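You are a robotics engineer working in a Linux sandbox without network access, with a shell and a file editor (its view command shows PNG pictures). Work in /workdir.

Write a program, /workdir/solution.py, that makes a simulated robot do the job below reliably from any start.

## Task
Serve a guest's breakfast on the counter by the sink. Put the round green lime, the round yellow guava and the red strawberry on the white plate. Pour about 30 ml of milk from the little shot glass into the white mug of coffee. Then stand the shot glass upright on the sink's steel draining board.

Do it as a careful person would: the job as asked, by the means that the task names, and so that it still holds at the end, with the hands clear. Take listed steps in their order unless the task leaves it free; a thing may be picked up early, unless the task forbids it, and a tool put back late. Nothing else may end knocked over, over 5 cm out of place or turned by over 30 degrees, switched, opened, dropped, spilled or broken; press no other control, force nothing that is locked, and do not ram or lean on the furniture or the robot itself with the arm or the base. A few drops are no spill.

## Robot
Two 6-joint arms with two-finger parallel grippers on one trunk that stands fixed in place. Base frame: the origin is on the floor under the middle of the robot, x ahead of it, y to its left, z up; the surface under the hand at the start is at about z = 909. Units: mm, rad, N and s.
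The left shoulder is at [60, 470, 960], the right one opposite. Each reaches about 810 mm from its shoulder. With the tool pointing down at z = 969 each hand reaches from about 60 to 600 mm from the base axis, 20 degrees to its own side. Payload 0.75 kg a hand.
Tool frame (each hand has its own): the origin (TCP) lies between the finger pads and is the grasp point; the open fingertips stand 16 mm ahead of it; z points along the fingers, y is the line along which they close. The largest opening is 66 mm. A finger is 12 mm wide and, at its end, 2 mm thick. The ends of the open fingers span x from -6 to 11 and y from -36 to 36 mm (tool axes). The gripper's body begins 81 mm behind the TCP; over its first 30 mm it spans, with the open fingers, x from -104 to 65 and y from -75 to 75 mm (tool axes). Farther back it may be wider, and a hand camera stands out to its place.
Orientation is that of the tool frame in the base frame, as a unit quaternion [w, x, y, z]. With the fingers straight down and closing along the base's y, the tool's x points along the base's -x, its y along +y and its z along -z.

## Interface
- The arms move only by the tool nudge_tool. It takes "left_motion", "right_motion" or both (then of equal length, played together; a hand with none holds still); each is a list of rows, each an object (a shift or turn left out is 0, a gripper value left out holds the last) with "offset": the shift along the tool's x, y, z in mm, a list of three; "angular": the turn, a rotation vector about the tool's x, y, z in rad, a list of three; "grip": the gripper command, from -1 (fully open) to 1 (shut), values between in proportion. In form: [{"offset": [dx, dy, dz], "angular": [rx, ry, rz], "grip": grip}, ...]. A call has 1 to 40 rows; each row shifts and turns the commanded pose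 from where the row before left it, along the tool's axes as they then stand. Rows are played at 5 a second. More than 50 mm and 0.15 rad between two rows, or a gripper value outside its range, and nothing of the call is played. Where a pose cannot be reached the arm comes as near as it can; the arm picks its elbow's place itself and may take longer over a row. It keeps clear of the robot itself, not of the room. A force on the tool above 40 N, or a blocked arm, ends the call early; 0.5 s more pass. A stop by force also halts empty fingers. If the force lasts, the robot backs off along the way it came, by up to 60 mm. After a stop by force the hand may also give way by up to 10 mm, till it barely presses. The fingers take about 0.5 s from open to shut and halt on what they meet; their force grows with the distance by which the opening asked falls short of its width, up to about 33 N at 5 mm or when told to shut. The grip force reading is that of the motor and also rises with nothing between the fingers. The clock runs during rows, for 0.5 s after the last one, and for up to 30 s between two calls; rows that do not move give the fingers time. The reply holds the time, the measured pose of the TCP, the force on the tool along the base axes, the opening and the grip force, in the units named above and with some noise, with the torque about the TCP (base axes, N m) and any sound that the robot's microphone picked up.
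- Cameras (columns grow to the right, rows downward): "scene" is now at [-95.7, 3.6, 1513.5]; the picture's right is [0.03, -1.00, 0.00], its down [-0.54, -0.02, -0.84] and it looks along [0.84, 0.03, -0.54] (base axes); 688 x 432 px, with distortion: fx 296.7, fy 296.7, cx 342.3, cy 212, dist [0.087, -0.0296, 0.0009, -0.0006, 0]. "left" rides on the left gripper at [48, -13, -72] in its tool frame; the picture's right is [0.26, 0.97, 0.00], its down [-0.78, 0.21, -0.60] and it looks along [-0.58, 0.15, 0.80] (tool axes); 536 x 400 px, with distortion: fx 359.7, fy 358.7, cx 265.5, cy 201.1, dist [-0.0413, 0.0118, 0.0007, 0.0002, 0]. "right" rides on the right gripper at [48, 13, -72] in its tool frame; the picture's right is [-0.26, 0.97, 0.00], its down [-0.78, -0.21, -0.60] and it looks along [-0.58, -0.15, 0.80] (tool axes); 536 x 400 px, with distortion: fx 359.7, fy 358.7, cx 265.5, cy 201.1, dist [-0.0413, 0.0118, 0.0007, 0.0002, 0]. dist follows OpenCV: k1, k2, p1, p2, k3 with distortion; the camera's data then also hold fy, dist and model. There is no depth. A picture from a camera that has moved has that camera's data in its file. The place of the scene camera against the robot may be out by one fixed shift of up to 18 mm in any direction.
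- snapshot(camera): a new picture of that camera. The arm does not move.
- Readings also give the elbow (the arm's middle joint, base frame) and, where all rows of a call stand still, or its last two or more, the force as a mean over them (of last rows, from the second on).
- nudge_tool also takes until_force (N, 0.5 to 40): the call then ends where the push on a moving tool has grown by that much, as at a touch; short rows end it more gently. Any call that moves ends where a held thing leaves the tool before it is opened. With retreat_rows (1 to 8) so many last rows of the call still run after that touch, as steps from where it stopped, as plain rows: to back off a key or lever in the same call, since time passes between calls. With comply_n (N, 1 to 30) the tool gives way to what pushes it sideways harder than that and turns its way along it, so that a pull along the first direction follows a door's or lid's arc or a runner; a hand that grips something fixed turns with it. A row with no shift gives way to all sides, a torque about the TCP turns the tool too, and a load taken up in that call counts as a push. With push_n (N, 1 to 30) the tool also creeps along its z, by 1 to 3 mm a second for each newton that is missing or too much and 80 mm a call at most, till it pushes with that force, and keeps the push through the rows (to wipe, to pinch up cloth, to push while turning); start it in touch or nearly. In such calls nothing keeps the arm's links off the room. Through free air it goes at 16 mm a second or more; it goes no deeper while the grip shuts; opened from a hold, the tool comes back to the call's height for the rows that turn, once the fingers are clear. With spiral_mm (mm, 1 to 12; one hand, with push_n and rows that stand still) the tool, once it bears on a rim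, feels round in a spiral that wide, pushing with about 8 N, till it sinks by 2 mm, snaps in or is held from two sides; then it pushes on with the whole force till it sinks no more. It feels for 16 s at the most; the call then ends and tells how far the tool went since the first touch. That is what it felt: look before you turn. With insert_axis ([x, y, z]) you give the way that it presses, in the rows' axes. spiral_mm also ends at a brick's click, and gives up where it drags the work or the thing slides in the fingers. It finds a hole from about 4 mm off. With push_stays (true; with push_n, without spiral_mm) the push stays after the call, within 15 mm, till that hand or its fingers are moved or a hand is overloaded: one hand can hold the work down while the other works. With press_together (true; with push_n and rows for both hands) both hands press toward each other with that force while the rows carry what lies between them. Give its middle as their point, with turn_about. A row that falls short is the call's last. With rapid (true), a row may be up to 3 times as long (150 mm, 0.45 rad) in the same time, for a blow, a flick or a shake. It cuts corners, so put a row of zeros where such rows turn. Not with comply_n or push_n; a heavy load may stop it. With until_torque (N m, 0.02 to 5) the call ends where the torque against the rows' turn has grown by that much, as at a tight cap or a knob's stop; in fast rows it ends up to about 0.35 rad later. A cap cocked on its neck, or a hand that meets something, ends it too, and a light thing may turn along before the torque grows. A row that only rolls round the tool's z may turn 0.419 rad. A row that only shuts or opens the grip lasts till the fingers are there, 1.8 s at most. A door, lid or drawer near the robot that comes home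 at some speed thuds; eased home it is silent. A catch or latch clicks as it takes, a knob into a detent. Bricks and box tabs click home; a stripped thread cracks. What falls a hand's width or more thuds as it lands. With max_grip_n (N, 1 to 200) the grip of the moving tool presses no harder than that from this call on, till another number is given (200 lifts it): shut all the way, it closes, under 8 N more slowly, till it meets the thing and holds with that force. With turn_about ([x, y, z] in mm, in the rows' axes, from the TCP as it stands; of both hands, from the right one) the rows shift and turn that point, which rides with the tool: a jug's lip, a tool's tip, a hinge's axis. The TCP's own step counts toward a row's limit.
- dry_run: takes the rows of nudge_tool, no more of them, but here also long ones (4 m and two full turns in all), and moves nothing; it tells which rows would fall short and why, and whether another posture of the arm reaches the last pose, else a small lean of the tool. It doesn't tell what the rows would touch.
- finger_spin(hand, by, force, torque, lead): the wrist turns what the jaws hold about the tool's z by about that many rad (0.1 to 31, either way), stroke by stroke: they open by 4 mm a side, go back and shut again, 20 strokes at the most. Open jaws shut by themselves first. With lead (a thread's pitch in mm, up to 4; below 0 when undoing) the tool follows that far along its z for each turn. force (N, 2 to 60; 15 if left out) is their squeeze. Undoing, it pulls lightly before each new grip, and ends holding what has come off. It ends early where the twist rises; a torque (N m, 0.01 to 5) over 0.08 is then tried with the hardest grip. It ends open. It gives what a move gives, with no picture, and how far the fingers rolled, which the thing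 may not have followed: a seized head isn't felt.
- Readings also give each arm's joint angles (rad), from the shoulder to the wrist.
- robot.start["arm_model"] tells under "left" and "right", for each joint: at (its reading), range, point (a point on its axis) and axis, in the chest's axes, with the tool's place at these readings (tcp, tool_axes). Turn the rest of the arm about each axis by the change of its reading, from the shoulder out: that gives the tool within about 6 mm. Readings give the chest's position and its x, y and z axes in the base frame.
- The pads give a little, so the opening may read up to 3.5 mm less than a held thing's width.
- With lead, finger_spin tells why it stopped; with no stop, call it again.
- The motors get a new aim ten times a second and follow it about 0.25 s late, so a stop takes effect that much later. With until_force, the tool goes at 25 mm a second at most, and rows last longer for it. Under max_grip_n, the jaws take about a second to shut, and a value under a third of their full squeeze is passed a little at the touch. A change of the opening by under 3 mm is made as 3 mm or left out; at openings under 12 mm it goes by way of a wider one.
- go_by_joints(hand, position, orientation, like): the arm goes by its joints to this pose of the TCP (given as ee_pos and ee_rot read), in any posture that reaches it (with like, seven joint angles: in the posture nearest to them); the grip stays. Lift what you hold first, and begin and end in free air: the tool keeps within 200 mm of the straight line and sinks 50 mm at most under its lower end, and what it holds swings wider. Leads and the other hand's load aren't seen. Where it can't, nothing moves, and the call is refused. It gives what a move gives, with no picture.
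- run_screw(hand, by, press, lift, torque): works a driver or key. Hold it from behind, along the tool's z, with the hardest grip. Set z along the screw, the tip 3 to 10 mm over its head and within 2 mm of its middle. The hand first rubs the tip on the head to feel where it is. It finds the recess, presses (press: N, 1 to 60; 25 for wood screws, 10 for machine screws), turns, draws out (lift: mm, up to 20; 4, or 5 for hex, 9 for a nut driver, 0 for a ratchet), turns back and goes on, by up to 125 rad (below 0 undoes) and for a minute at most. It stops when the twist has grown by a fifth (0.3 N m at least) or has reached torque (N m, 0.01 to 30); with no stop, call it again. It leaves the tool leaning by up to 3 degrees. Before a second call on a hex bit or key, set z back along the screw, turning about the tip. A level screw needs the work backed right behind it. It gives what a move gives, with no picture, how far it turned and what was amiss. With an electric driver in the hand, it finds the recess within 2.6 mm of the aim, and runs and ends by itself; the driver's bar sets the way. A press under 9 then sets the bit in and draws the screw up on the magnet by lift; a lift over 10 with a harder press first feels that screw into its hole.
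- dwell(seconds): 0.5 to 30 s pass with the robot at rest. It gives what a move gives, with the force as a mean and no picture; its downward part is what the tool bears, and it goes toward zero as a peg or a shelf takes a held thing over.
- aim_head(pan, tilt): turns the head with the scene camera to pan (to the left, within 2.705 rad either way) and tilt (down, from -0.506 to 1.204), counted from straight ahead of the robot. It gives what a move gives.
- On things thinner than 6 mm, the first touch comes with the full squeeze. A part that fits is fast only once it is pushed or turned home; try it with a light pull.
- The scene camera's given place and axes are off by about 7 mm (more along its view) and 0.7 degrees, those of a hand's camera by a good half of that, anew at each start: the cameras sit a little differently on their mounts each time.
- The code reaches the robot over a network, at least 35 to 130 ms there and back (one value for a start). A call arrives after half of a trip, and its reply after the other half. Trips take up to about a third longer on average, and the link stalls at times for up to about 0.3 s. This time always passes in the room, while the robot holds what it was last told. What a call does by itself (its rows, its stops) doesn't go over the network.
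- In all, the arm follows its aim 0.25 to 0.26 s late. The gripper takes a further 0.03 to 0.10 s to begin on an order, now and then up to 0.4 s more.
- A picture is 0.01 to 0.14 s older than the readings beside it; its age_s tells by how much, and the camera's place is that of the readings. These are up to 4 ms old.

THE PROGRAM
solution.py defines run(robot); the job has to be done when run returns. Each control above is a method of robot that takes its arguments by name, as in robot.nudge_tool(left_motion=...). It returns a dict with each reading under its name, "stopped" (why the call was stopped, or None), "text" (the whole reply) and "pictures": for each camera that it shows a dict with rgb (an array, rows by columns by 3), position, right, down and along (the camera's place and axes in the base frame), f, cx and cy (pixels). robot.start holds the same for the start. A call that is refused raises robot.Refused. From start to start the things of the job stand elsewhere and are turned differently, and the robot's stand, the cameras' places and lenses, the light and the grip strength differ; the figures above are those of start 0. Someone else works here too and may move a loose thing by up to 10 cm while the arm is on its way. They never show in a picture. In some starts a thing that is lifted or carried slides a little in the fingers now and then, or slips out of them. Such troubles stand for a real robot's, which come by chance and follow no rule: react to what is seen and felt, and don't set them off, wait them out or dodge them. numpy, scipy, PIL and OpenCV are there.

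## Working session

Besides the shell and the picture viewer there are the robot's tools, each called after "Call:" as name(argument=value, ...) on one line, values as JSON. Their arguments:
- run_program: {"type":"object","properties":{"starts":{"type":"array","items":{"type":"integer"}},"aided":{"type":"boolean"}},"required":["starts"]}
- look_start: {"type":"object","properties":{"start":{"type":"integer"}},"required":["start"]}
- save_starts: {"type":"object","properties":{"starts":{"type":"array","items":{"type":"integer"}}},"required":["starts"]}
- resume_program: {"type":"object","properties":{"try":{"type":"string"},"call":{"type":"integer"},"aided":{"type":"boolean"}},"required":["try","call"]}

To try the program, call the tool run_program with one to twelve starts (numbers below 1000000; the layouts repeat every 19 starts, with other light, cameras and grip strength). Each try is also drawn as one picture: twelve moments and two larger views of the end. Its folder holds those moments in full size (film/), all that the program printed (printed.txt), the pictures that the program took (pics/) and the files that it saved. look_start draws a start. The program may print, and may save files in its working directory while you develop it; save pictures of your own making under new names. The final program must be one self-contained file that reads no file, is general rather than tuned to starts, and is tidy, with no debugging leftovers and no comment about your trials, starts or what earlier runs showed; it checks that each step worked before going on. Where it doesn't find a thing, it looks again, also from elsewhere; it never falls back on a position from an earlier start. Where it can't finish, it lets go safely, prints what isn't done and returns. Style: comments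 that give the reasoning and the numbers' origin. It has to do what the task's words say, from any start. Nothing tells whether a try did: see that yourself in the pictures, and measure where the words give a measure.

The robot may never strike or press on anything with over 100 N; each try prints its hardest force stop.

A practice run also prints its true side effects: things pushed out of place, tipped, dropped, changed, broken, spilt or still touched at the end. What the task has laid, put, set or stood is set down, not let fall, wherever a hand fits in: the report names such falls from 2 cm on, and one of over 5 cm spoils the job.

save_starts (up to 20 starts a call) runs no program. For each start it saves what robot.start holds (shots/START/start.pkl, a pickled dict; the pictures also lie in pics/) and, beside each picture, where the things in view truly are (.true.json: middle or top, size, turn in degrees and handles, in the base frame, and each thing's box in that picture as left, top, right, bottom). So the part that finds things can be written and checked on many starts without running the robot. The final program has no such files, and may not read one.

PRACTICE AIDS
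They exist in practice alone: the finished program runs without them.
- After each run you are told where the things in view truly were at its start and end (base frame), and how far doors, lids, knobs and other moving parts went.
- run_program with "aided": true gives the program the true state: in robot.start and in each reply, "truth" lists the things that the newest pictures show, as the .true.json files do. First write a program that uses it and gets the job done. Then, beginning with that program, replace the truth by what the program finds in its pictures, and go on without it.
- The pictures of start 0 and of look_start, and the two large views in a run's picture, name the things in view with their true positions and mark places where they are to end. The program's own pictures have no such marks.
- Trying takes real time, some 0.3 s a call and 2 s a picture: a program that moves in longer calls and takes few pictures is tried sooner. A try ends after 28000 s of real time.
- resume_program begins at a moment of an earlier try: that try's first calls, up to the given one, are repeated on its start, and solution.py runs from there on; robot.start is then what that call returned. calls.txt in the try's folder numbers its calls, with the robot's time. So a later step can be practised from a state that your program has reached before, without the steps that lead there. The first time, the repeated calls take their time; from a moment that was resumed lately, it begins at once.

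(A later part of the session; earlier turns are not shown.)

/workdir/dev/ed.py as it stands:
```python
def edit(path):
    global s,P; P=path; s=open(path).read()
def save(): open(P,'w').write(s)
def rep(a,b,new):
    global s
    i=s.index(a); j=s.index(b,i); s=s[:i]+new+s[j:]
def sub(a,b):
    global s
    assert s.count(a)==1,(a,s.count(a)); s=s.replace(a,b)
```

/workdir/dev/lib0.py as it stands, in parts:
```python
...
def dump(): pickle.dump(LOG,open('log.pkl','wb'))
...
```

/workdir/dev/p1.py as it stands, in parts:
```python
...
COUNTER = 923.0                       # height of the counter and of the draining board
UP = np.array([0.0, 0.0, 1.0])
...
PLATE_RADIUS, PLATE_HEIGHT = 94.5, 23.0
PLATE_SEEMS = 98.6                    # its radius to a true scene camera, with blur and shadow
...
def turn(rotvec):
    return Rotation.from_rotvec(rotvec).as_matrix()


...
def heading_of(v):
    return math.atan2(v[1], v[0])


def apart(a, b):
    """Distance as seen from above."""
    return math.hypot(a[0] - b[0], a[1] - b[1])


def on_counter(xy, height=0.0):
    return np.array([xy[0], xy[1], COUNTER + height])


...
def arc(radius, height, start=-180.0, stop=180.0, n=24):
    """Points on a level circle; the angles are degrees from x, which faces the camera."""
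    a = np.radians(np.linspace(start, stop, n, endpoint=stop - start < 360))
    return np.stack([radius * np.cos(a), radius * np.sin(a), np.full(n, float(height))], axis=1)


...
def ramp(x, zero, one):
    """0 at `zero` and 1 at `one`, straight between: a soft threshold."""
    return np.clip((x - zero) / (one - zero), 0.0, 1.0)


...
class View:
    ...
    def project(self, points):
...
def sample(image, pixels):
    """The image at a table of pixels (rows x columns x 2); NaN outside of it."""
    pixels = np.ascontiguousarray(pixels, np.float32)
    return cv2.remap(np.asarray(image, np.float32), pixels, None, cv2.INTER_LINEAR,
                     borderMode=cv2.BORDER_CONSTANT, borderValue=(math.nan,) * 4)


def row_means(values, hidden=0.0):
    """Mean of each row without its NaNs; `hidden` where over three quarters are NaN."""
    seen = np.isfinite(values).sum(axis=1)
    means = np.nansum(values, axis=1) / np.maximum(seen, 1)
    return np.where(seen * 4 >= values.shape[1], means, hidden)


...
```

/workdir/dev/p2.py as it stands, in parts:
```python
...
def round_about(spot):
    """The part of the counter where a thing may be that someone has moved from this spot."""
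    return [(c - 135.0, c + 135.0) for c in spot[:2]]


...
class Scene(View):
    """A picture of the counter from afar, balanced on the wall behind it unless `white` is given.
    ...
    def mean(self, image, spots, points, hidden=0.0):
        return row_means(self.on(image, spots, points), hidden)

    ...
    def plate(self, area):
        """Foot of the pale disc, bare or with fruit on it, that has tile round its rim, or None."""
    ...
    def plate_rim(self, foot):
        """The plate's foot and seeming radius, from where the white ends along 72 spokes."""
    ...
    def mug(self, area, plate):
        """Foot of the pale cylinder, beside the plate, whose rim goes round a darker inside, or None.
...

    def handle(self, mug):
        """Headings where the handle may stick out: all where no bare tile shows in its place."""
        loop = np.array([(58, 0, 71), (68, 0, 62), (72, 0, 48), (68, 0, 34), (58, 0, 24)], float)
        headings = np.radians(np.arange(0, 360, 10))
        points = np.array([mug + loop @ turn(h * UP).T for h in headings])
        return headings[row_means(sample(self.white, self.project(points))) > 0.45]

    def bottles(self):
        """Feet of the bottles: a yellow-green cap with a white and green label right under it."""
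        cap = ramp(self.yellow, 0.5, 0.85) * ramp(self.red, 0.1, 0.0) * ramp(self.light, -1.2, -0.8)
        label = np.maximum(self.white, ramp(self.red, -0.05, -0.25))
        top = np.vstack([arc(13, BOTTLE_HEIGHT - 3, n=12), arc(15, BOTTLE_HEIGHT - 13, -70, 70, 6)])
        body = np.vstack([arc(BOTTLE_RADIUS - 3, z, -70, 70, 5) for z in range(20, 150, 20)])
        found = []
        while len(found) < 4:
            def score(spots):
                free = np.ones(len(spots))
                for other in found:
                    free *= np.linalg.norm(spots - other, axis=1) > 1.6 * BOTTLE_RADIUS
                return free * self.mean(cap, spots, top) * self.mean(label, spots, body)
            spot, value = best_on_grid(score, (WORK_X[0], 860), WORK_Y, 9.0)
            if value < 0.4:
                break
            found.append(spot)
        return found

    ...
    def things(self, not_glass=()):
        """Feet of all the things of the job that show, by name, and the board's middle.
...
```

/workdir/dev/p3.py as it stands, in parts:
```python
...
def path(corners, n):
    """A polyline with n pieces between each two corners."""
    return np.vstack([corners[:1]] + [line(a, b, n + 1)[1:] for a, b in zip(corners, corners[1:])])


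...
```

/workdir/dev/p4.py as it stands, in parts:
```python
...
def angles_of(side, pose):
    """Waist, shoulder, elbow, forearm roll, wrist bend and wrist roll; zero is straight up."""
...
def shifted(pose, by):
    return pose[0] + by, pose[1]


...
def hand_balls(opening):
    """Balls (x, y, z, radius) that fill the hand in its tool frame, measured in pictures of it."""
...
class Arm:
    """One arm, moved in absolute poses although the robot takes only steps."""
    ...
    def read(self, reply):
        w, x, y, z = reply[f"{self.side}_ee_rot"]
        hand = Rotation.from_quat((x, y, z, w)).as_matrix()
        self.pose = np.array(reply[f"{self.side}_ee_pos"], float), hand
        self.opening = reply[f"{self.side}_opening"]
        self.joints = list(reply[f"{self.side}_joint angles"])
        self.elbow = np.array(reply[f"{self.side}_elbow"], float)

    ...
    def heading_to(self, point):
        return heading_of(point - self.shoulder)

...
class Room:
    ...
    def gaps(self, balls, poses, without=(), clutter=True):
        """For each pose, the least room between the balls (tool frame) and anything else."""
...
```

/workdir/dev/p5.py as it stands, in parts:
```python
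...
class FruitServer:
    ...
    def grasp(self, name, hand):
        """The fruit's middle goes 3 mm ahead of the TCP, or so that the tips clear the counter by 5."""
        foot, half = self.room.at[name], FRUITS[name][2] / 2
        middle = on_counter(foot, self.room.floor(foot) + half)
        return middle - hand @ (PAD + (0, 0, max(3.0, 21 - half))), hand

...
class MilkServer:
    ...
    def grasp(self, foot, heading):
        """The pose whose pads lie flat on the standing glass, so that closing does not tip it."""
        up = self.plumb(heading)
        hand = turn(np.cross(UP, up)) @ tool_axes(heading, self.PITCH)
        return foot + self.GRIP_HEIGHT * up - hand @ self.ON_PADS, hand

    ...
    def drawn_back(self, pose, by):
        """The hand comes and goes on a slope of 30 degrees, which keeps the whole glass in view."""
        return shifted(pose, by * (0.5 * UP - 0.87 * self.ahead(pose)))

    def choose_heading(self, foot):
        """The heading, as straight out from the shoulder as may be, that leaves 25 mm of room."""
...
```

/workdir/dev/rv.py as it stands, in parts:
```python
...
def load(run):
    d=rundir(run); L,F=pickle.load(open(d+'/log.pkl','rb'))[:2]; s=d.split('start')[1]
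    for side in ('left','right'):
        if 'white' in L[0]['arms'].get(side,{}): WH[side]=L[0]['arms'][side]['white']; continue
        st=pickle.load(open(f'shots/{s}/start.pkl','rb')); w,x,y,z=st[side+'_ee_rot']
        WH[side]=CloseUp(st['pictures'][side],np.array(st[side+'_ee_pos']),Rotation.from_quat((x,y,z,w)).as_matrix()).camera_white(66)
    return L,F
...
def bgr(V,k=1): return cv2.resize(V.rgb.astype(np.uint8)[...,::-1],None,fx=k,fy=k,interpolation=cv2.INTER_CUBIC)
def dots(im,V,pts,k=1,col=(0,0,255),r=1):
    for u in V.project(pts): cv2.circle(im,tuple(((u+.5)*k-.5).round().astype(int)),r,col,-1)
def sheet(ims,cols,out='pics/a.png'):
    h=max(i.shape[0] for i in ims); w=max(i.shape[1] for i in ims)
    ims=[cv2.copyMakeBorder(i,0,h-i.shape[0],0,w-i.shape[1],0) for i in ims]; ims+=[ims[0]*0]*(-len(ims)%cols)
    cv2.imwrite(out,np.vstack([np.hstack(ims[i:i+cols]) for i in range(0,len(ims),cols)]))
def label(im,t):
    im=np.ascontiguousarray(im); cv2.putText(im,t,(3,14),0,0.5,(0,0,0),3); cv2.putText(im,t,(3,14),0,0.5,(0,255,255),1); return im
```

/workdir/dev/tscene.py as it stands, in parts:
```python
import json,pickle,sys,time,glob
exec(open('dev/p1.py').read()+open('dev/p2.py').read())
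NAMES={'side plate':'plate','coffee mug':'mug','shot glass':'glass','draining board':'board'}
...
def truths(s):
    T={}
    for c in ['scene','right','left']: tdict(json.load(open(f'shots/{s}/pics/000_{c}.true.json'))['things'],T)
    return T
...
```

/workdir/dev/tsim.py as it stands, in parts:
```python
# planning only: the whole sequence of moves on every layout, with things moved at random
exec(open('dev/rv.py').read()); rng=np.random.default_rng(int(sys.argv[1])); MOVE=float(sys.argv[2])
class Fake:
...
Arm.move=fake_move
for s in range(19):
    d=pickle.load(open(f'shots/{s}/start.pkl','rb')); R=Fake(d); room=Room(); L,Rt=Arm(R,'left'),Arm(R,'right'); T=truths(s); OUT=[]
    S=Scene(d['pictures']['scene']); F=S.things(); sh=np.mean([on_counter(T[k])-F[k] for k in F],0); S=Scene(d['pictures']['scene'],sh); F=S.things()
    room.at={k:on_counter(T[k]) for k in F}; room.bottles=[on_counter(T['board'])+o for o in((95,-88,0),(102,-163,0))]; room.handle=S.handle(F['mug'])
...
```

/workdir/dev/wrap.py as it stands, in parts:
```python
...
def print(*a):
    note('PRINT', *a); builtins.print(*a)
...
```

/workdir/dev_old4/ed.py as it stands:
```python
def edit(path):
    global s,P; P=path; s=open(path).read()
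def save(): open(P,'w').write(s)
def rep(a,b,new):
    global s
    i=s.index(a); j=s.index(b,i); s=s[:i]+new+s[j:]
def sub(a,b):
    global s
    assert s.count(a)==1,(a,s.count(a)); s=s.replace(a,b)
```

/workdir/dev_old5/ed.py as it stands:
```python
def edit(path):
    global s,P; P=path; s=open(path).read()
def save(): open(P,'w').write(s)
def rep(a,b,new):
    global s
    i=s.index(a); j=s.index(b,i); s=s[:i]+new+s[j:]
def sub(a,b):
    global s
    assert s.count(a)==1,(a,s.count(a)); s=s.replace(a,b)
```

View /workdir/pics/a.png

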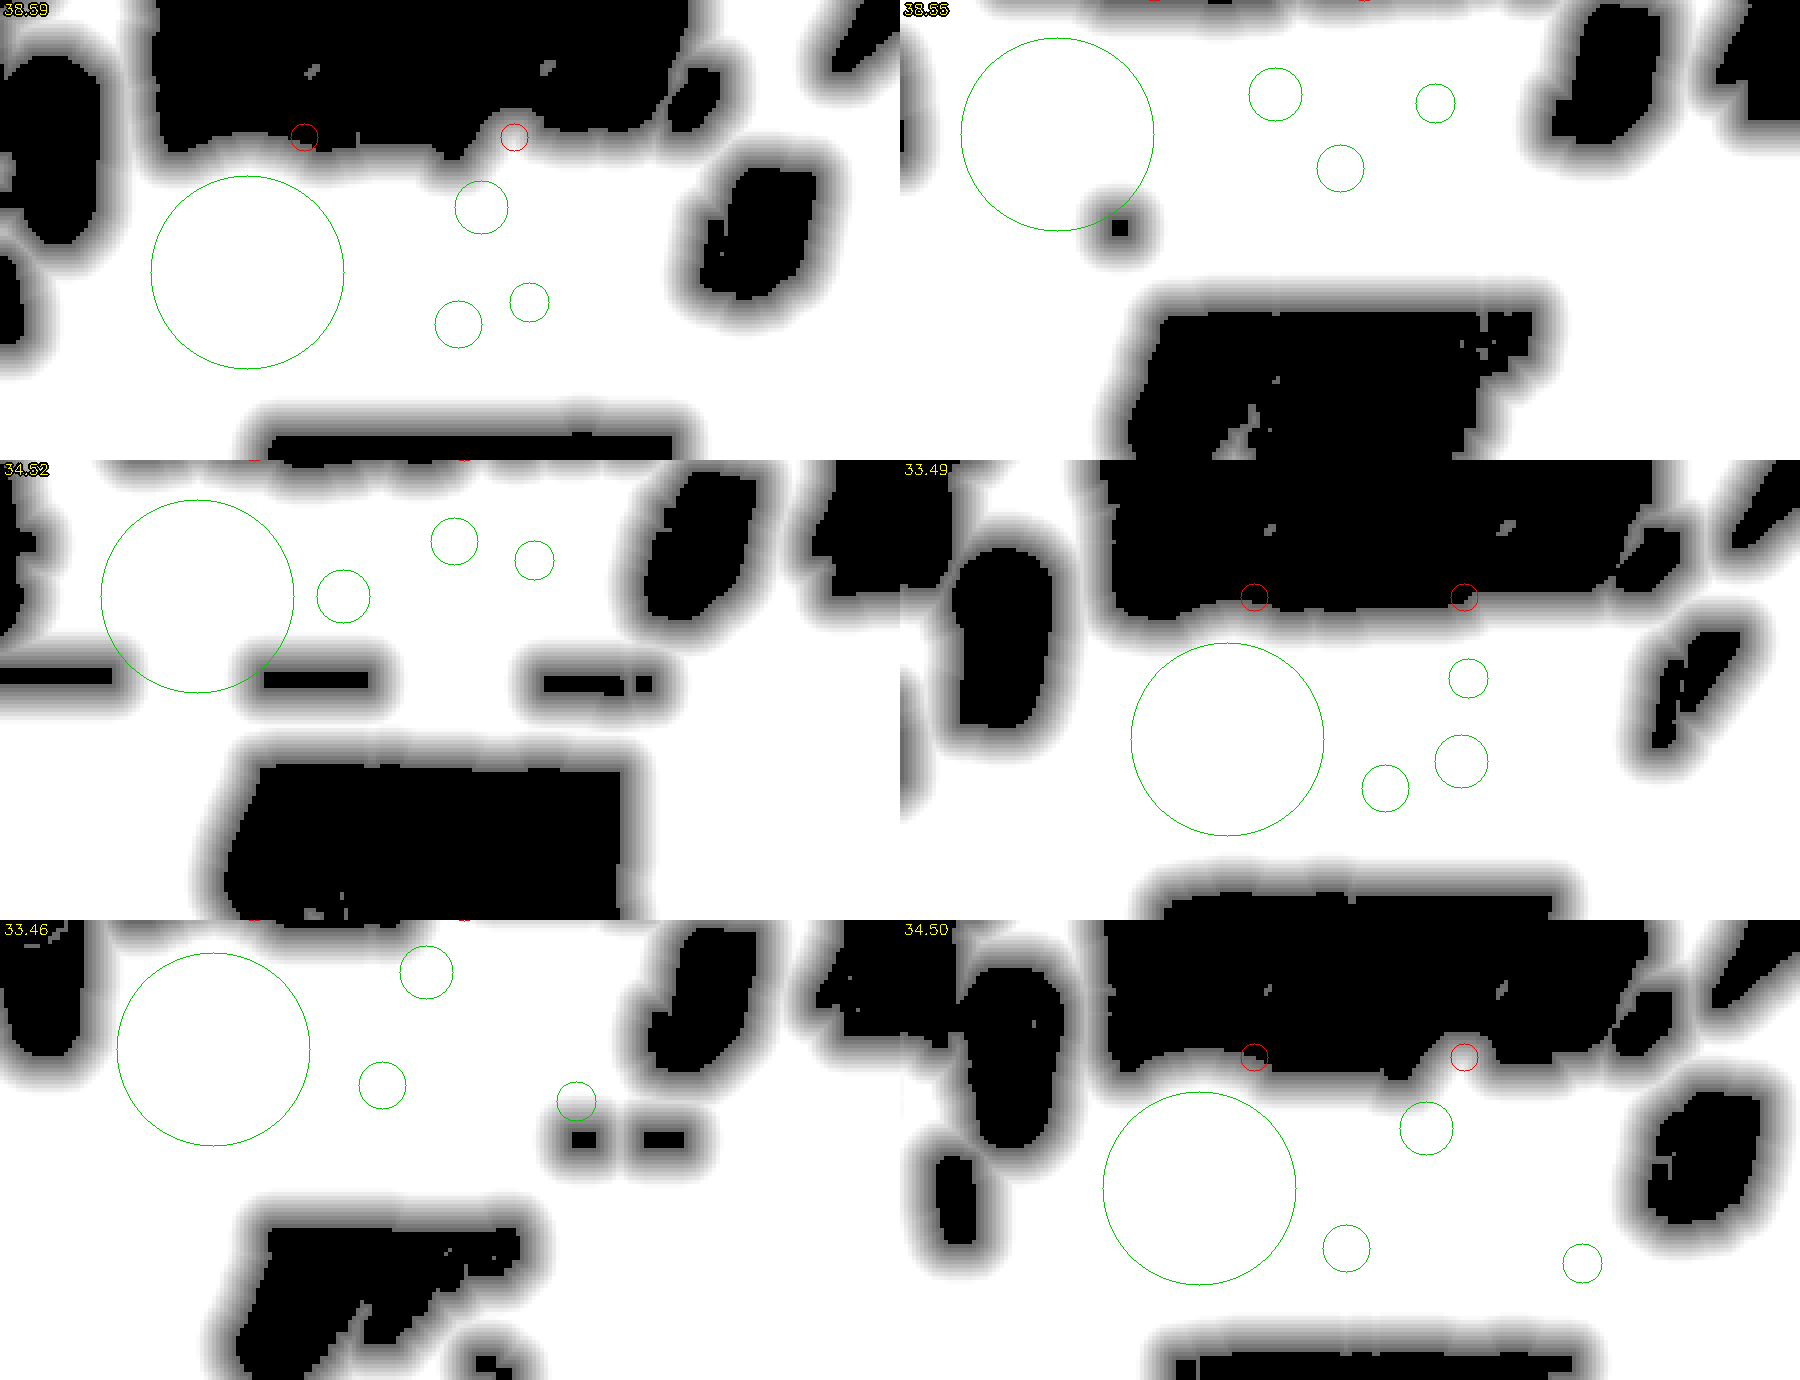

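```bash
cd /workdir && cat > /tmp/v.py <<'EOF'
exec(open('dev/tsim.py').read().split('for s in range(19)')[0].replace('sys.argv[1]','1').replace('sys.argv[2]','0'))
for s in (17,15,14,8):
    d=pickle.load(open(f'shots/{s}/start.pkl','rb')); R=Fake(d); room=Room(); L=Arm(R,'left'); T=truths(s)
    S=Scene(d['pictures']['scene']); F=S.things(); sh=np.mean([on_counter(T[k])-F[k] for k in F],0); S=Scene(d['pictures']['scene'],sh); F=S.things()
    room.at={k:on_counter(T[k]) for k in F}; room.bottles=[on_counter(T['board'])+o for o in((95,-88,0),(102,-163,0))]; room.handle=S.handle(F['mug'])
    m=MilkServer(L,room,None); g=room.at['glass']; print(s,np.degrees(room.handle).round(),T['mug_yaw'],'chosen',round(math.degrees(m.choose_heading(g)-L.heading_to(g))))
    row=[]
    for sw in range(-40,81,10):
        p=m.grasp(g,L.heading_to(g)+math.radians(sw)); P=[m.drawn_back(p,b) for b in range(0,126,25)]
        row.append('%d: %.0f %.2f/%.2f'%(sw,room.gaps(hand_balls(66),P,['glass'],False).min(),angles_of('left',p)[2],angles_of('left',shifted(p,146*UP))[2]))
    print('  ',' | '.join(row))
EOF
python3 /tmp/v.py
```

```text
17 [ 30.  40.  50.  60.  70.  80.  90. 100. 180. 190. 200. 210. 220. 340.] 92.0 chosen 60
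   -40: -20 1.20/0.76 | -30: -16 1.30/0.88 | -20: -11 1.36/0.96 | -10: -16 1.41/1.01 | 0: -20 1.42/1.03 | 10: -12 1.41/1.01 | 20: -7 1.36/0.96 | 30: -6 1.30/0.88 | 40: -1 1.20/0.76 | 50: 4 1.08/0.58 | 60: 7 0.93/0.27 | 70: 12 0.74/0.00 | 80: 17 0.47/0.00
15 [ 10.  20.  30.  50. 180. 190. 200. 210. 220. 230. 260. 270.] -96.0 chosen 80
   -40: -18 1.60/1.22 | -30: -16 1.67/1.30 | -20: -15 1.73/1.36 | -10: -23 1.77/1.40 | 0: -16 1.78/1.41 | 10: -14 1.77/1.40 | 20: -9 1.73/1.36 | 30: -7 1.67/1.30 | 40: -3 1.60/1.22 | 50: 3 1.50/1.12 | 60: 8 1.39/1.00 | 70: 14 1.27/0.84 | 80: 19 1.13/0.66
14 [ 30.  50. 180. 190. 200. 210. 250.] -110.0 chosen -40
   -40: 10 0.89/0.05 | -30: 5 1.01/0.45 | -20: -4 1.09/0.59 | -10: -13 1.14/0.67 | 0: -16 1.15/0.69 | 10: -15 1.14/0.67 | 20: -15 1.09/0.59 | 30: -14 1.01/0.45 | 40: -21 0.89/0.05 | 50: -21 0.72/0.00 | 60: -21 0.47/0.00 | 70: -21 0.00/0.00 | 80: -16 0.00/0.00
8 [ 40. 170. 180. 190. 200. 330.] 6.0 chosen 0
   -40: 27 0.96/0.34 | -30: 41 1.07/0.56 | -20: 36 1.15/0.68 | -10: 31 1.20/0.75 | 0: 26 1.21/0.77 | 10: 22 1.20/0.75 | 20: 18 1.15/0.68 | 30: 11 1.07/0.56 | 40: -0 0.96/0.34 | 50: -12 0.80/0.00 | 60: -14 0.59/0.00 | 70: -14 0.19/0.00 | 80: -26 0.00/0.00
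```

```bash
cd /workdir && cat > dev/thandle.py <<'EOF'
exec(open('dev/rv.py').read())
import os
YAW={s:truths(s)['mug_yaw'] for s in range(19)}
if not os.path.exists('handleset.pkl'):
    D=pickle.load(open('sceneset.pkl','rb')); SH={}; E=[]
    for n,P,T,h in D:
        k=n.split(':')[0]
        if n[-1] in 'lr' or SH.get(k+'n',0)>=2: continue
        SH[k+'n']=SH.get(k+'n',0)+1
        if k not in SH:
            S=Scene(P); SH[k]=np.clip((S.eye[2]-COUNTER-PLATE_HEIGHT)*(1-PLATE_SEEMS/S.plate_rim(S.plate(round_about(T['plate'])))[1]),-35,35)*np.array([.8,0,-1])
        S=Scene(P,SH[k]); m=S.mug(round_about(T['mug']),on_counter(T['plate']))
        if m is not None: E.append((n,P,SH[k],m,T['mug']))
    pickle.dump(E,open('handleset.pkl','wb'))
E=pickle.load(open('handleset.pkl','rb'))
M={s:truths(s)['mug'] for s in range(19)}
E=[(*e,min(M,key=lambda s:apart(M[s],e[4]))) for e in E]
if __name__=='__main__':
    print(len(E),[e[0] for e in E[::10]])
    ims=[]
    for s in range(19):
        for n,P,sh,m,t,l in [e for e in E if e[5]==s][-2:]:
            S=Scene(P,sh); u=S.project(m+45*UP).round().astype(int); k=3; im=bgr(S,k)
            loop = np.array([(58, 0, 71), (68, 0, 62), (72, 0, 48), (68, 0, 34), (58, 0, 24)], float)
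            dots(im,S,m+loop@turn(math.radians(YAW[s])*UP).T,k,r=1)
            ims.append(label(im[(u[1]-32)*k:(u[1]+32)*k,(u[0]-36)*k:(u[0]+36)*k],'%d %d'%(s,YAW[s])))
    sheet(ims,8)
EOF
python3 dev/thandle.py
```

```text
110 ['s0', 's10', 's36', 's123', 's133', 's143', 's153', 's163', '7.4:4p', '12.29:3p', '21.32:3p']
```

View /workdir/pics/a.png

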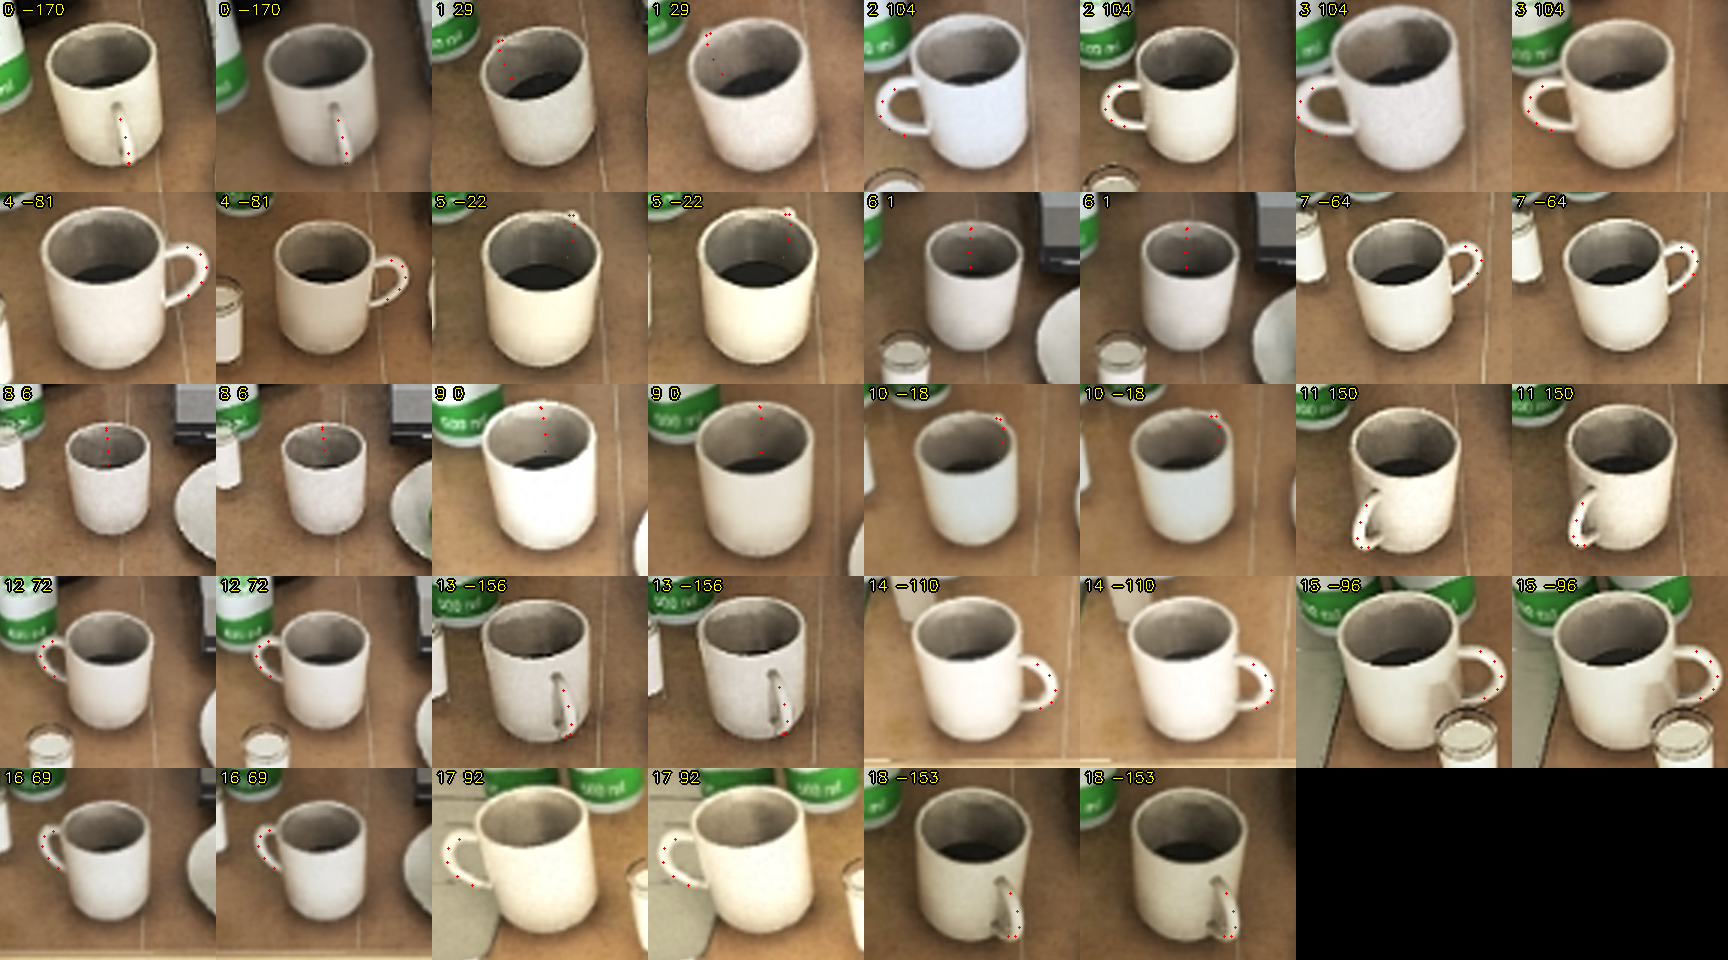

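```bash
cd /workdir && cat > /tmp/e.py <<'EOF'
exec(open('dev/ed.py').read())
edit('dev/p2.py')
rep('''    def handle(self, mug):''','''    def bottles(self):''','''    def handle(self, mug):
        """Headings where the handle may stick out.

        From the side it shows as a loop that is paler than its hole and than all round it. Else it
        may be wherever its place shows white, as before or behind the mug.
        """
        headings = np.radians(np.arange(0, 360, 10))
        bow = arc(1, 0, -70, 70, 7)[:, [0, 2, 1]] * (22, 0, 25)       # round (49, 0, 48), the hole
        hole, loop, outside = [
            self.project(np.array([mug + ((49, 0, 48) + size * bow) @ turn(h * UP).T for h in headings]))
            for size in (0.45, 1.0, 1.6)]
        beside = np.maximum(sample(self.pale, hole), sample(self.pale, outside))
        plain = row_means(ramp(sample(self.pale, loop) - beside, 0.05, 0.25))
        white = row_means(sample(self.white, loop))
        self.dbg = plain, white
        if plain.max() > 0.6:
            return headings[plain > 0.6 * plain.max()]
        return headings[white > 0.45]

''')
save()
EOF
python3 /tmp/e.py; cat > /tmp/v.py <<'EOF'
exec(open('dev/thandle.py').read().split("if __name__")[0])
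for s in range(19):
    out=[]; true=[]; false=[]; miss=[]; n=[]
    for nm,P,sh,m,t,l in [e for e in E if e[5]==s]:
        S=Scene(P,sh); h=np.degrees(S.handle(m)); plain,white=S.dbg; d=np.abs((np.arange(0,360,10)-YAW[s]+180)%360-180)
        true.append(plain[d<=25].max()); false.append(plain[d>45].max()); e=np.abs((h-YAW[s]+180)%360-180); miss.append(e.min() if len(e) else 999); n.append(len(h))
    print(s,YAW[s],len(true),'true %.2f..%.2f false max %.2f'%(min(true),max(true),max(false)),'nearest',max(miss).round(),'n',min(n),max(n),h.round().astype(int))
EOF
python3 /tmp/v.py
```

```text
0 -170.0 4 true 0.00..0.06 false max 0.91 nearest 140.0 n 2 9 [ 40 170 180 190 200 330]
1 29.0 4 true 0.43..0.57 false max 0.57 nearest 9.0 n 2 6 [  0  10  20  30 180 190]
2 104.0 5 true 1.00..1.00 false max 0.60 nearest 4.0 n 2 3 [100 110]
3 104.0 5 true 1.00..1.00 false max 0.83 nearest 4.0 n 1 3 [100]
4 -81.0 5 true 1.00..1.00 false max 0.58 nearest 1.0 n 1 2 [280 320]Traceback (most recent call last):
  File "/tmp/v.py", line 7, in <module>
    print(s,YAW[s],len(true),'true %.2f..%.2f false max %.2f'%(min(true),max(true),max(false)),'nearest',max(miss).round(),'n',min(n),max(n),h.round().astype(int))
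                                                                                                         ^^^^^^^^^^^^^^^
AttributeError: 'int' object has no attribute 'round'
```

```bash
cd /workdir && cat > /tmp/e.py <<'EOF'
exec(open('dev/ed.py').read())
edit('dev/p2.py')
rep('''        beside = np.maximum(sample(self.pale, hole)''','''    def bottles(self):''','''        beside = np.maximum(sample(self.pale, hole), sample(self.pale, outside))
        across = np.abs(np.sin(headings - heading_of(mug - self.eye)))
        plain = row_means(ramp(sample(self.pale, loop) - beside, 0.05, 0.25)) * (across > 0.75)
        self.dbg = plain, 0
        if plain.max() > 0.7:
            return np.median(headings[plain > 0.9 * plain.max()]) + np.radians((-15, 0, 15))
        return headings[(across < 0.5) | (row_means(sample(self.white, loop)) > 0.45)]

''')
save()
EOF
python3 /tmp/e.py; sed -i 's/max(miss).round()/round(max(miss))/' /tmp/v.py; python3 /tmp/v.py
```

```text
0 -170.0 4 true 0.00..0.00 false max 0.30 nearest 0 n 13 14 [  0  10  20  30  40 160 170 180 190 200 210 330 340 350]
1 29.0 4 true 0.00..0.00 false max 0.11 nearest 1 n 12 12 [  0  10  20  30 160 170 180 190 200 210 340 350]
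2 104.0 5 true 1.00..1.00 false max 0.03 nearest 4 n 3 3 [ 85 100 115]
3 104.0 5 true 1.00..1.00 false max 0.18 nearest 4 n 3 3 [ 85 100 115]
4 -81.0 5 true 1.00..1.00 false max 0.14 nearest 1 n 3 3 [265 280 295]
5 -22.0 9 true 0.00..0.00 false max 0.11 nearest 2 n 12 15 [  0  10  20 150 160 170 180 190 200 330 340 350]
6 1.0 6 true 0.00..0.00 false max 0.14 nearest 1 n 13 15 [  0  10  20  30 150 160 170 180 190 200 320 330 340 350]
7 -64.0 6 true 0.89..1.00 false max 0.14 nearest 4 n 3 3 [285 300 315]
8 6.0 6 true 0.00..0.00 false max 0.12 nearest 4 n 14 14 [  0  10  20  30  40 160 170 180 190 200 210 330 340 350]
9 0.0 5 true 0.00..0.00 false max 0.34 nearest 0 n 14 15 [  0  10  20  30  40 160 170 180 190 200 210 330 340 350]
10 -18.0 6 true 0.00..0.00 false max 0.31 nearest 8 n 12 14 [  0  10  20  30  40  50 160 170 180 190 200 210 340 350]
11 150.0 6 true 0.00..0.03 false max 0.17 nearest 0 n 12 16 [  0  10  20 150 160 170 180 190 200 330 340 350]
12 72.0 6 true 1.00..1.00 false max 0.16 nearest 2 n 3 3 [55 70 85]
13 -156.0 6 true 0.00..0.00 false max 0.21 nearest 4 n 14 15 [  0  10  20  30  40  50 160 170 180 190 200 210 330 340 350]
14 -110.0 6 true 0.57..1.00 false max 0.21 nearest 0 n 3 15 [235 250 265]
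15 -96.0 6 true 0.58..1.00 false max 0.29 nearest 6 n 3 22 [245 260 275]
16 69.0 6 true 0.57..0.88 false max 0.03 nearest 1 n 3 17 [55 70 85]
17 92.0 7 true 1.00..1.00 false max 0.44 nearest 2 n 3 3 [ 75  90 105]
18 -153.0 6 true 0.00..0.00 false max 0.45 nearest 3 n 13 14 [  0  10  20 150 160 170 180 190 200 210 330 340 350]
```

```bash
cd /workdir && cat > /tmp/v2.py <<'EOF'
exec(open('dev/thandle.py').read().split("if __name__")[0])
ims=[]
for nm,P,sh,m,t,s in E:
    S=Scene(P,sh); S.handle(m); plain=S.dbg[0]
    if 0.4<plain.max()<0.8:
        u=S.project(m+45*UP).round().astype(int); k=4; im=bgr(S,k); h=math.radians(10*plain.argmax())
        bow = arc(1, 0, -70, 70, 7)[:, [0, 2, 1]] * (22, 0, 25)
        for z in (.45,1,1.6): dots(im,S,m+((49,0,48)+z*bow)@turn(h*UP).T,k,r=1)
        ims.append(label(im[(u[1]-32)*k:(u[1]+32)*k,(u[0]-40)*k:(u[0]+40)*k],'%s L%d %.2f at %d'%(nm,s,plain.max(),10*plain.argmax())))
sheet(ims,4)
EOF
python3 /tmp/v2.py
```

```text
(no output)
```

View /workdir/pics/a.png

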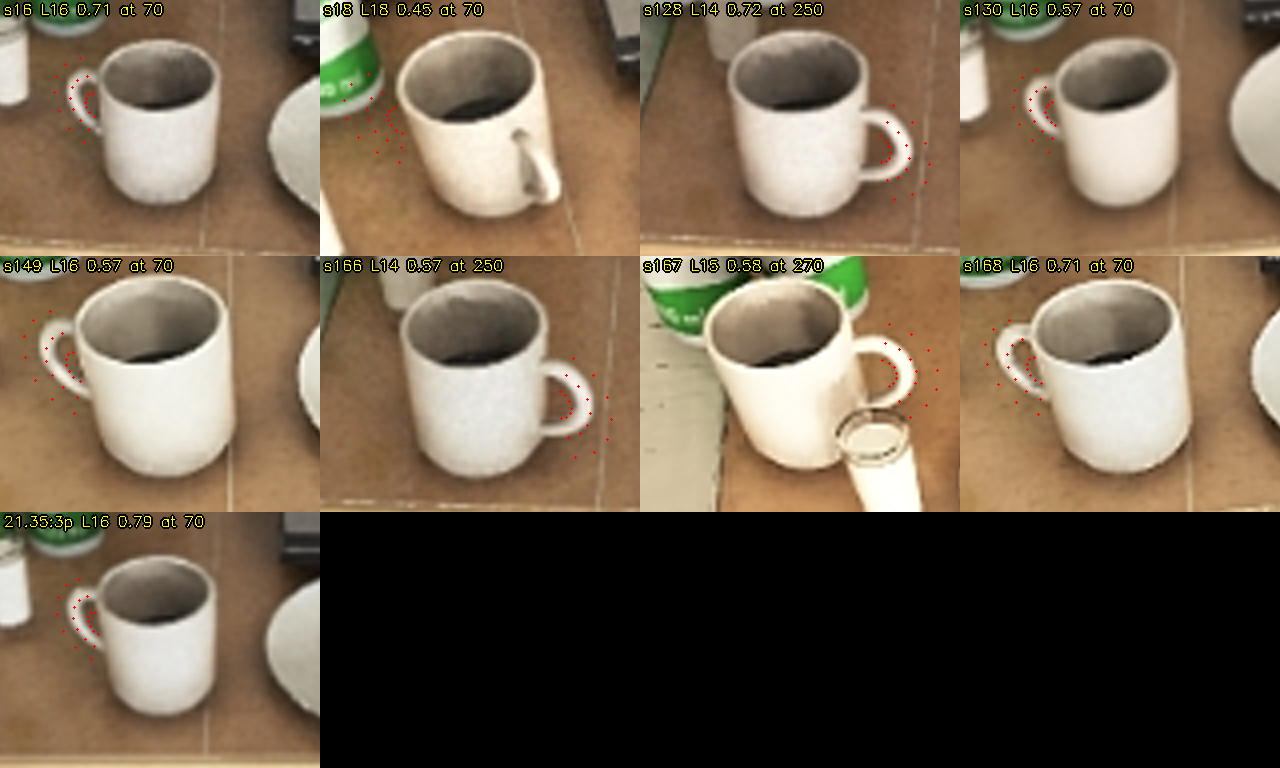

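```bash
cd /workdir && cat > /tmp/e.py <<'EOF'
exec(open('dev/ed.py').read())
edit('dev/p2.py')
rep('''        bow = arc(1, 0, -70, 70, 7)''','''    def bottles(self):''','''        bow = arc(1, 0, -70, 70, 7)[:, [0, 2, 1]] * (22, 0, 25)       # round the middle of the hole
        hole, loop, outside = [
            self.project(np.array([mug + ((48, 0, 48) + size * bow) @ turn(h * UP).T for h in headings]))
            for size in (0.35, 1.0, 1.6)]
        white = row_means(sample(self.white, loop)) > 0.45
        beside = np.maximum(sample(self.pale, hole), sample(self.pale, outside))
        across = np.abs(np.sin(headings - heading_of(mug - self.eye)))
        plain = row_means(ramp(sample(self.pale, loop) - beside, 0.05, 0.25)) * white * (across > 0.75)
        self.dbg = plain, 0
        if plain.max() > 0.6:
            return headings[np.argmax(np.convolve(plain, (1, 2, 1), "same"))] + np.radians((-15, 0, 15))
        return headings[white | (across < 0.5)]

''')
save()
EOF
python3 /tmp/e.py; python3 /tmp/v.py | cut -c1-90
```

```text
0 -170.0 4 true 0.00..0.00 false max 0.00 nearest 0 n 14 14 [  0  10  20  30  40 160 170 1
1 29.0 4 true 0.00..0.00 false max 0.00 nearest 1 n 12 12 [  0  10  20  30 160 170 180 190
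2 104.0 5 true 1.00..1.00 false max 0.00 nearest 4 n 3 3 [ 85 100 115]
3 104.0 5 true 1.00..1.00 false max 0.00 nearest 4 n 3 3 [ 85 100 115]
4 -81.0 5 true 1.00..1.00 false max 0.00 nearest 1 n 3 3 [265 280 295]
5 -22.0 9 true 0.00..0.00 false max 0.00 nearest 2 n 12 15 [  0  10  20 150 160 170 180 19
6 1.0 6 true 0.00..0.00 false max 0.00 nearest 1 n 14 15 [  0  10  20  30 150 160 170 180 
7 -64.0 6 true 1.00..1.00 false max 0.00 nearest 6 n 3 3 [285 300 315]
8 6.0 6 true 0.00..0.00 false max 0.00 nearest 4 n 14 14 [  0  10  20  30  40 160 170 180 
9 0.0 5 true 0.00..0.00 false max 0.00 nearest 0 n 14 15 [  0  10  20  30  40 160 170 180 
10 -18.0 6 true 0.00..0.00 false max 0.00 nearest 8 n 14 15 [  0  10  20  30  40  50 160 1
11 150.0 6 true 0.00..0.00 false max 0.00 nearest 0 n 12 16 [  0  10  20 150 160 170 180 1
12 72.0 6 true 1.00..1.00 false max 0.00 nearest 2 n 3 3 [55 70 85]
13 -156.0 6 true 0.00..0.00 false max 0.00 nearest 4 n 14 15 [  0  10  20  30  40  50 160 
14 -110.0 6 true 1.00..1.00 false max 0.00 nearest 0 n 3 3 [235 250 265]
15 -96.0 6 true 1.00..1.00 false max 0.07 nearest 6 n 3 3 [245 260 275]
16 69.0 6 true 0.71..0.96 false max 0.00 nearest 1 n 3 3 [55 70 85]
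17 92.0 7 true 1.00..1.00 false max 0.11 nearest 2 n 3 3 [ 75  90 105]
18 -153.0 6 true 0.00..0.00 false max 0.00 nearest 3 n 13 15 [  0  10  20 150 160 170 180 
```

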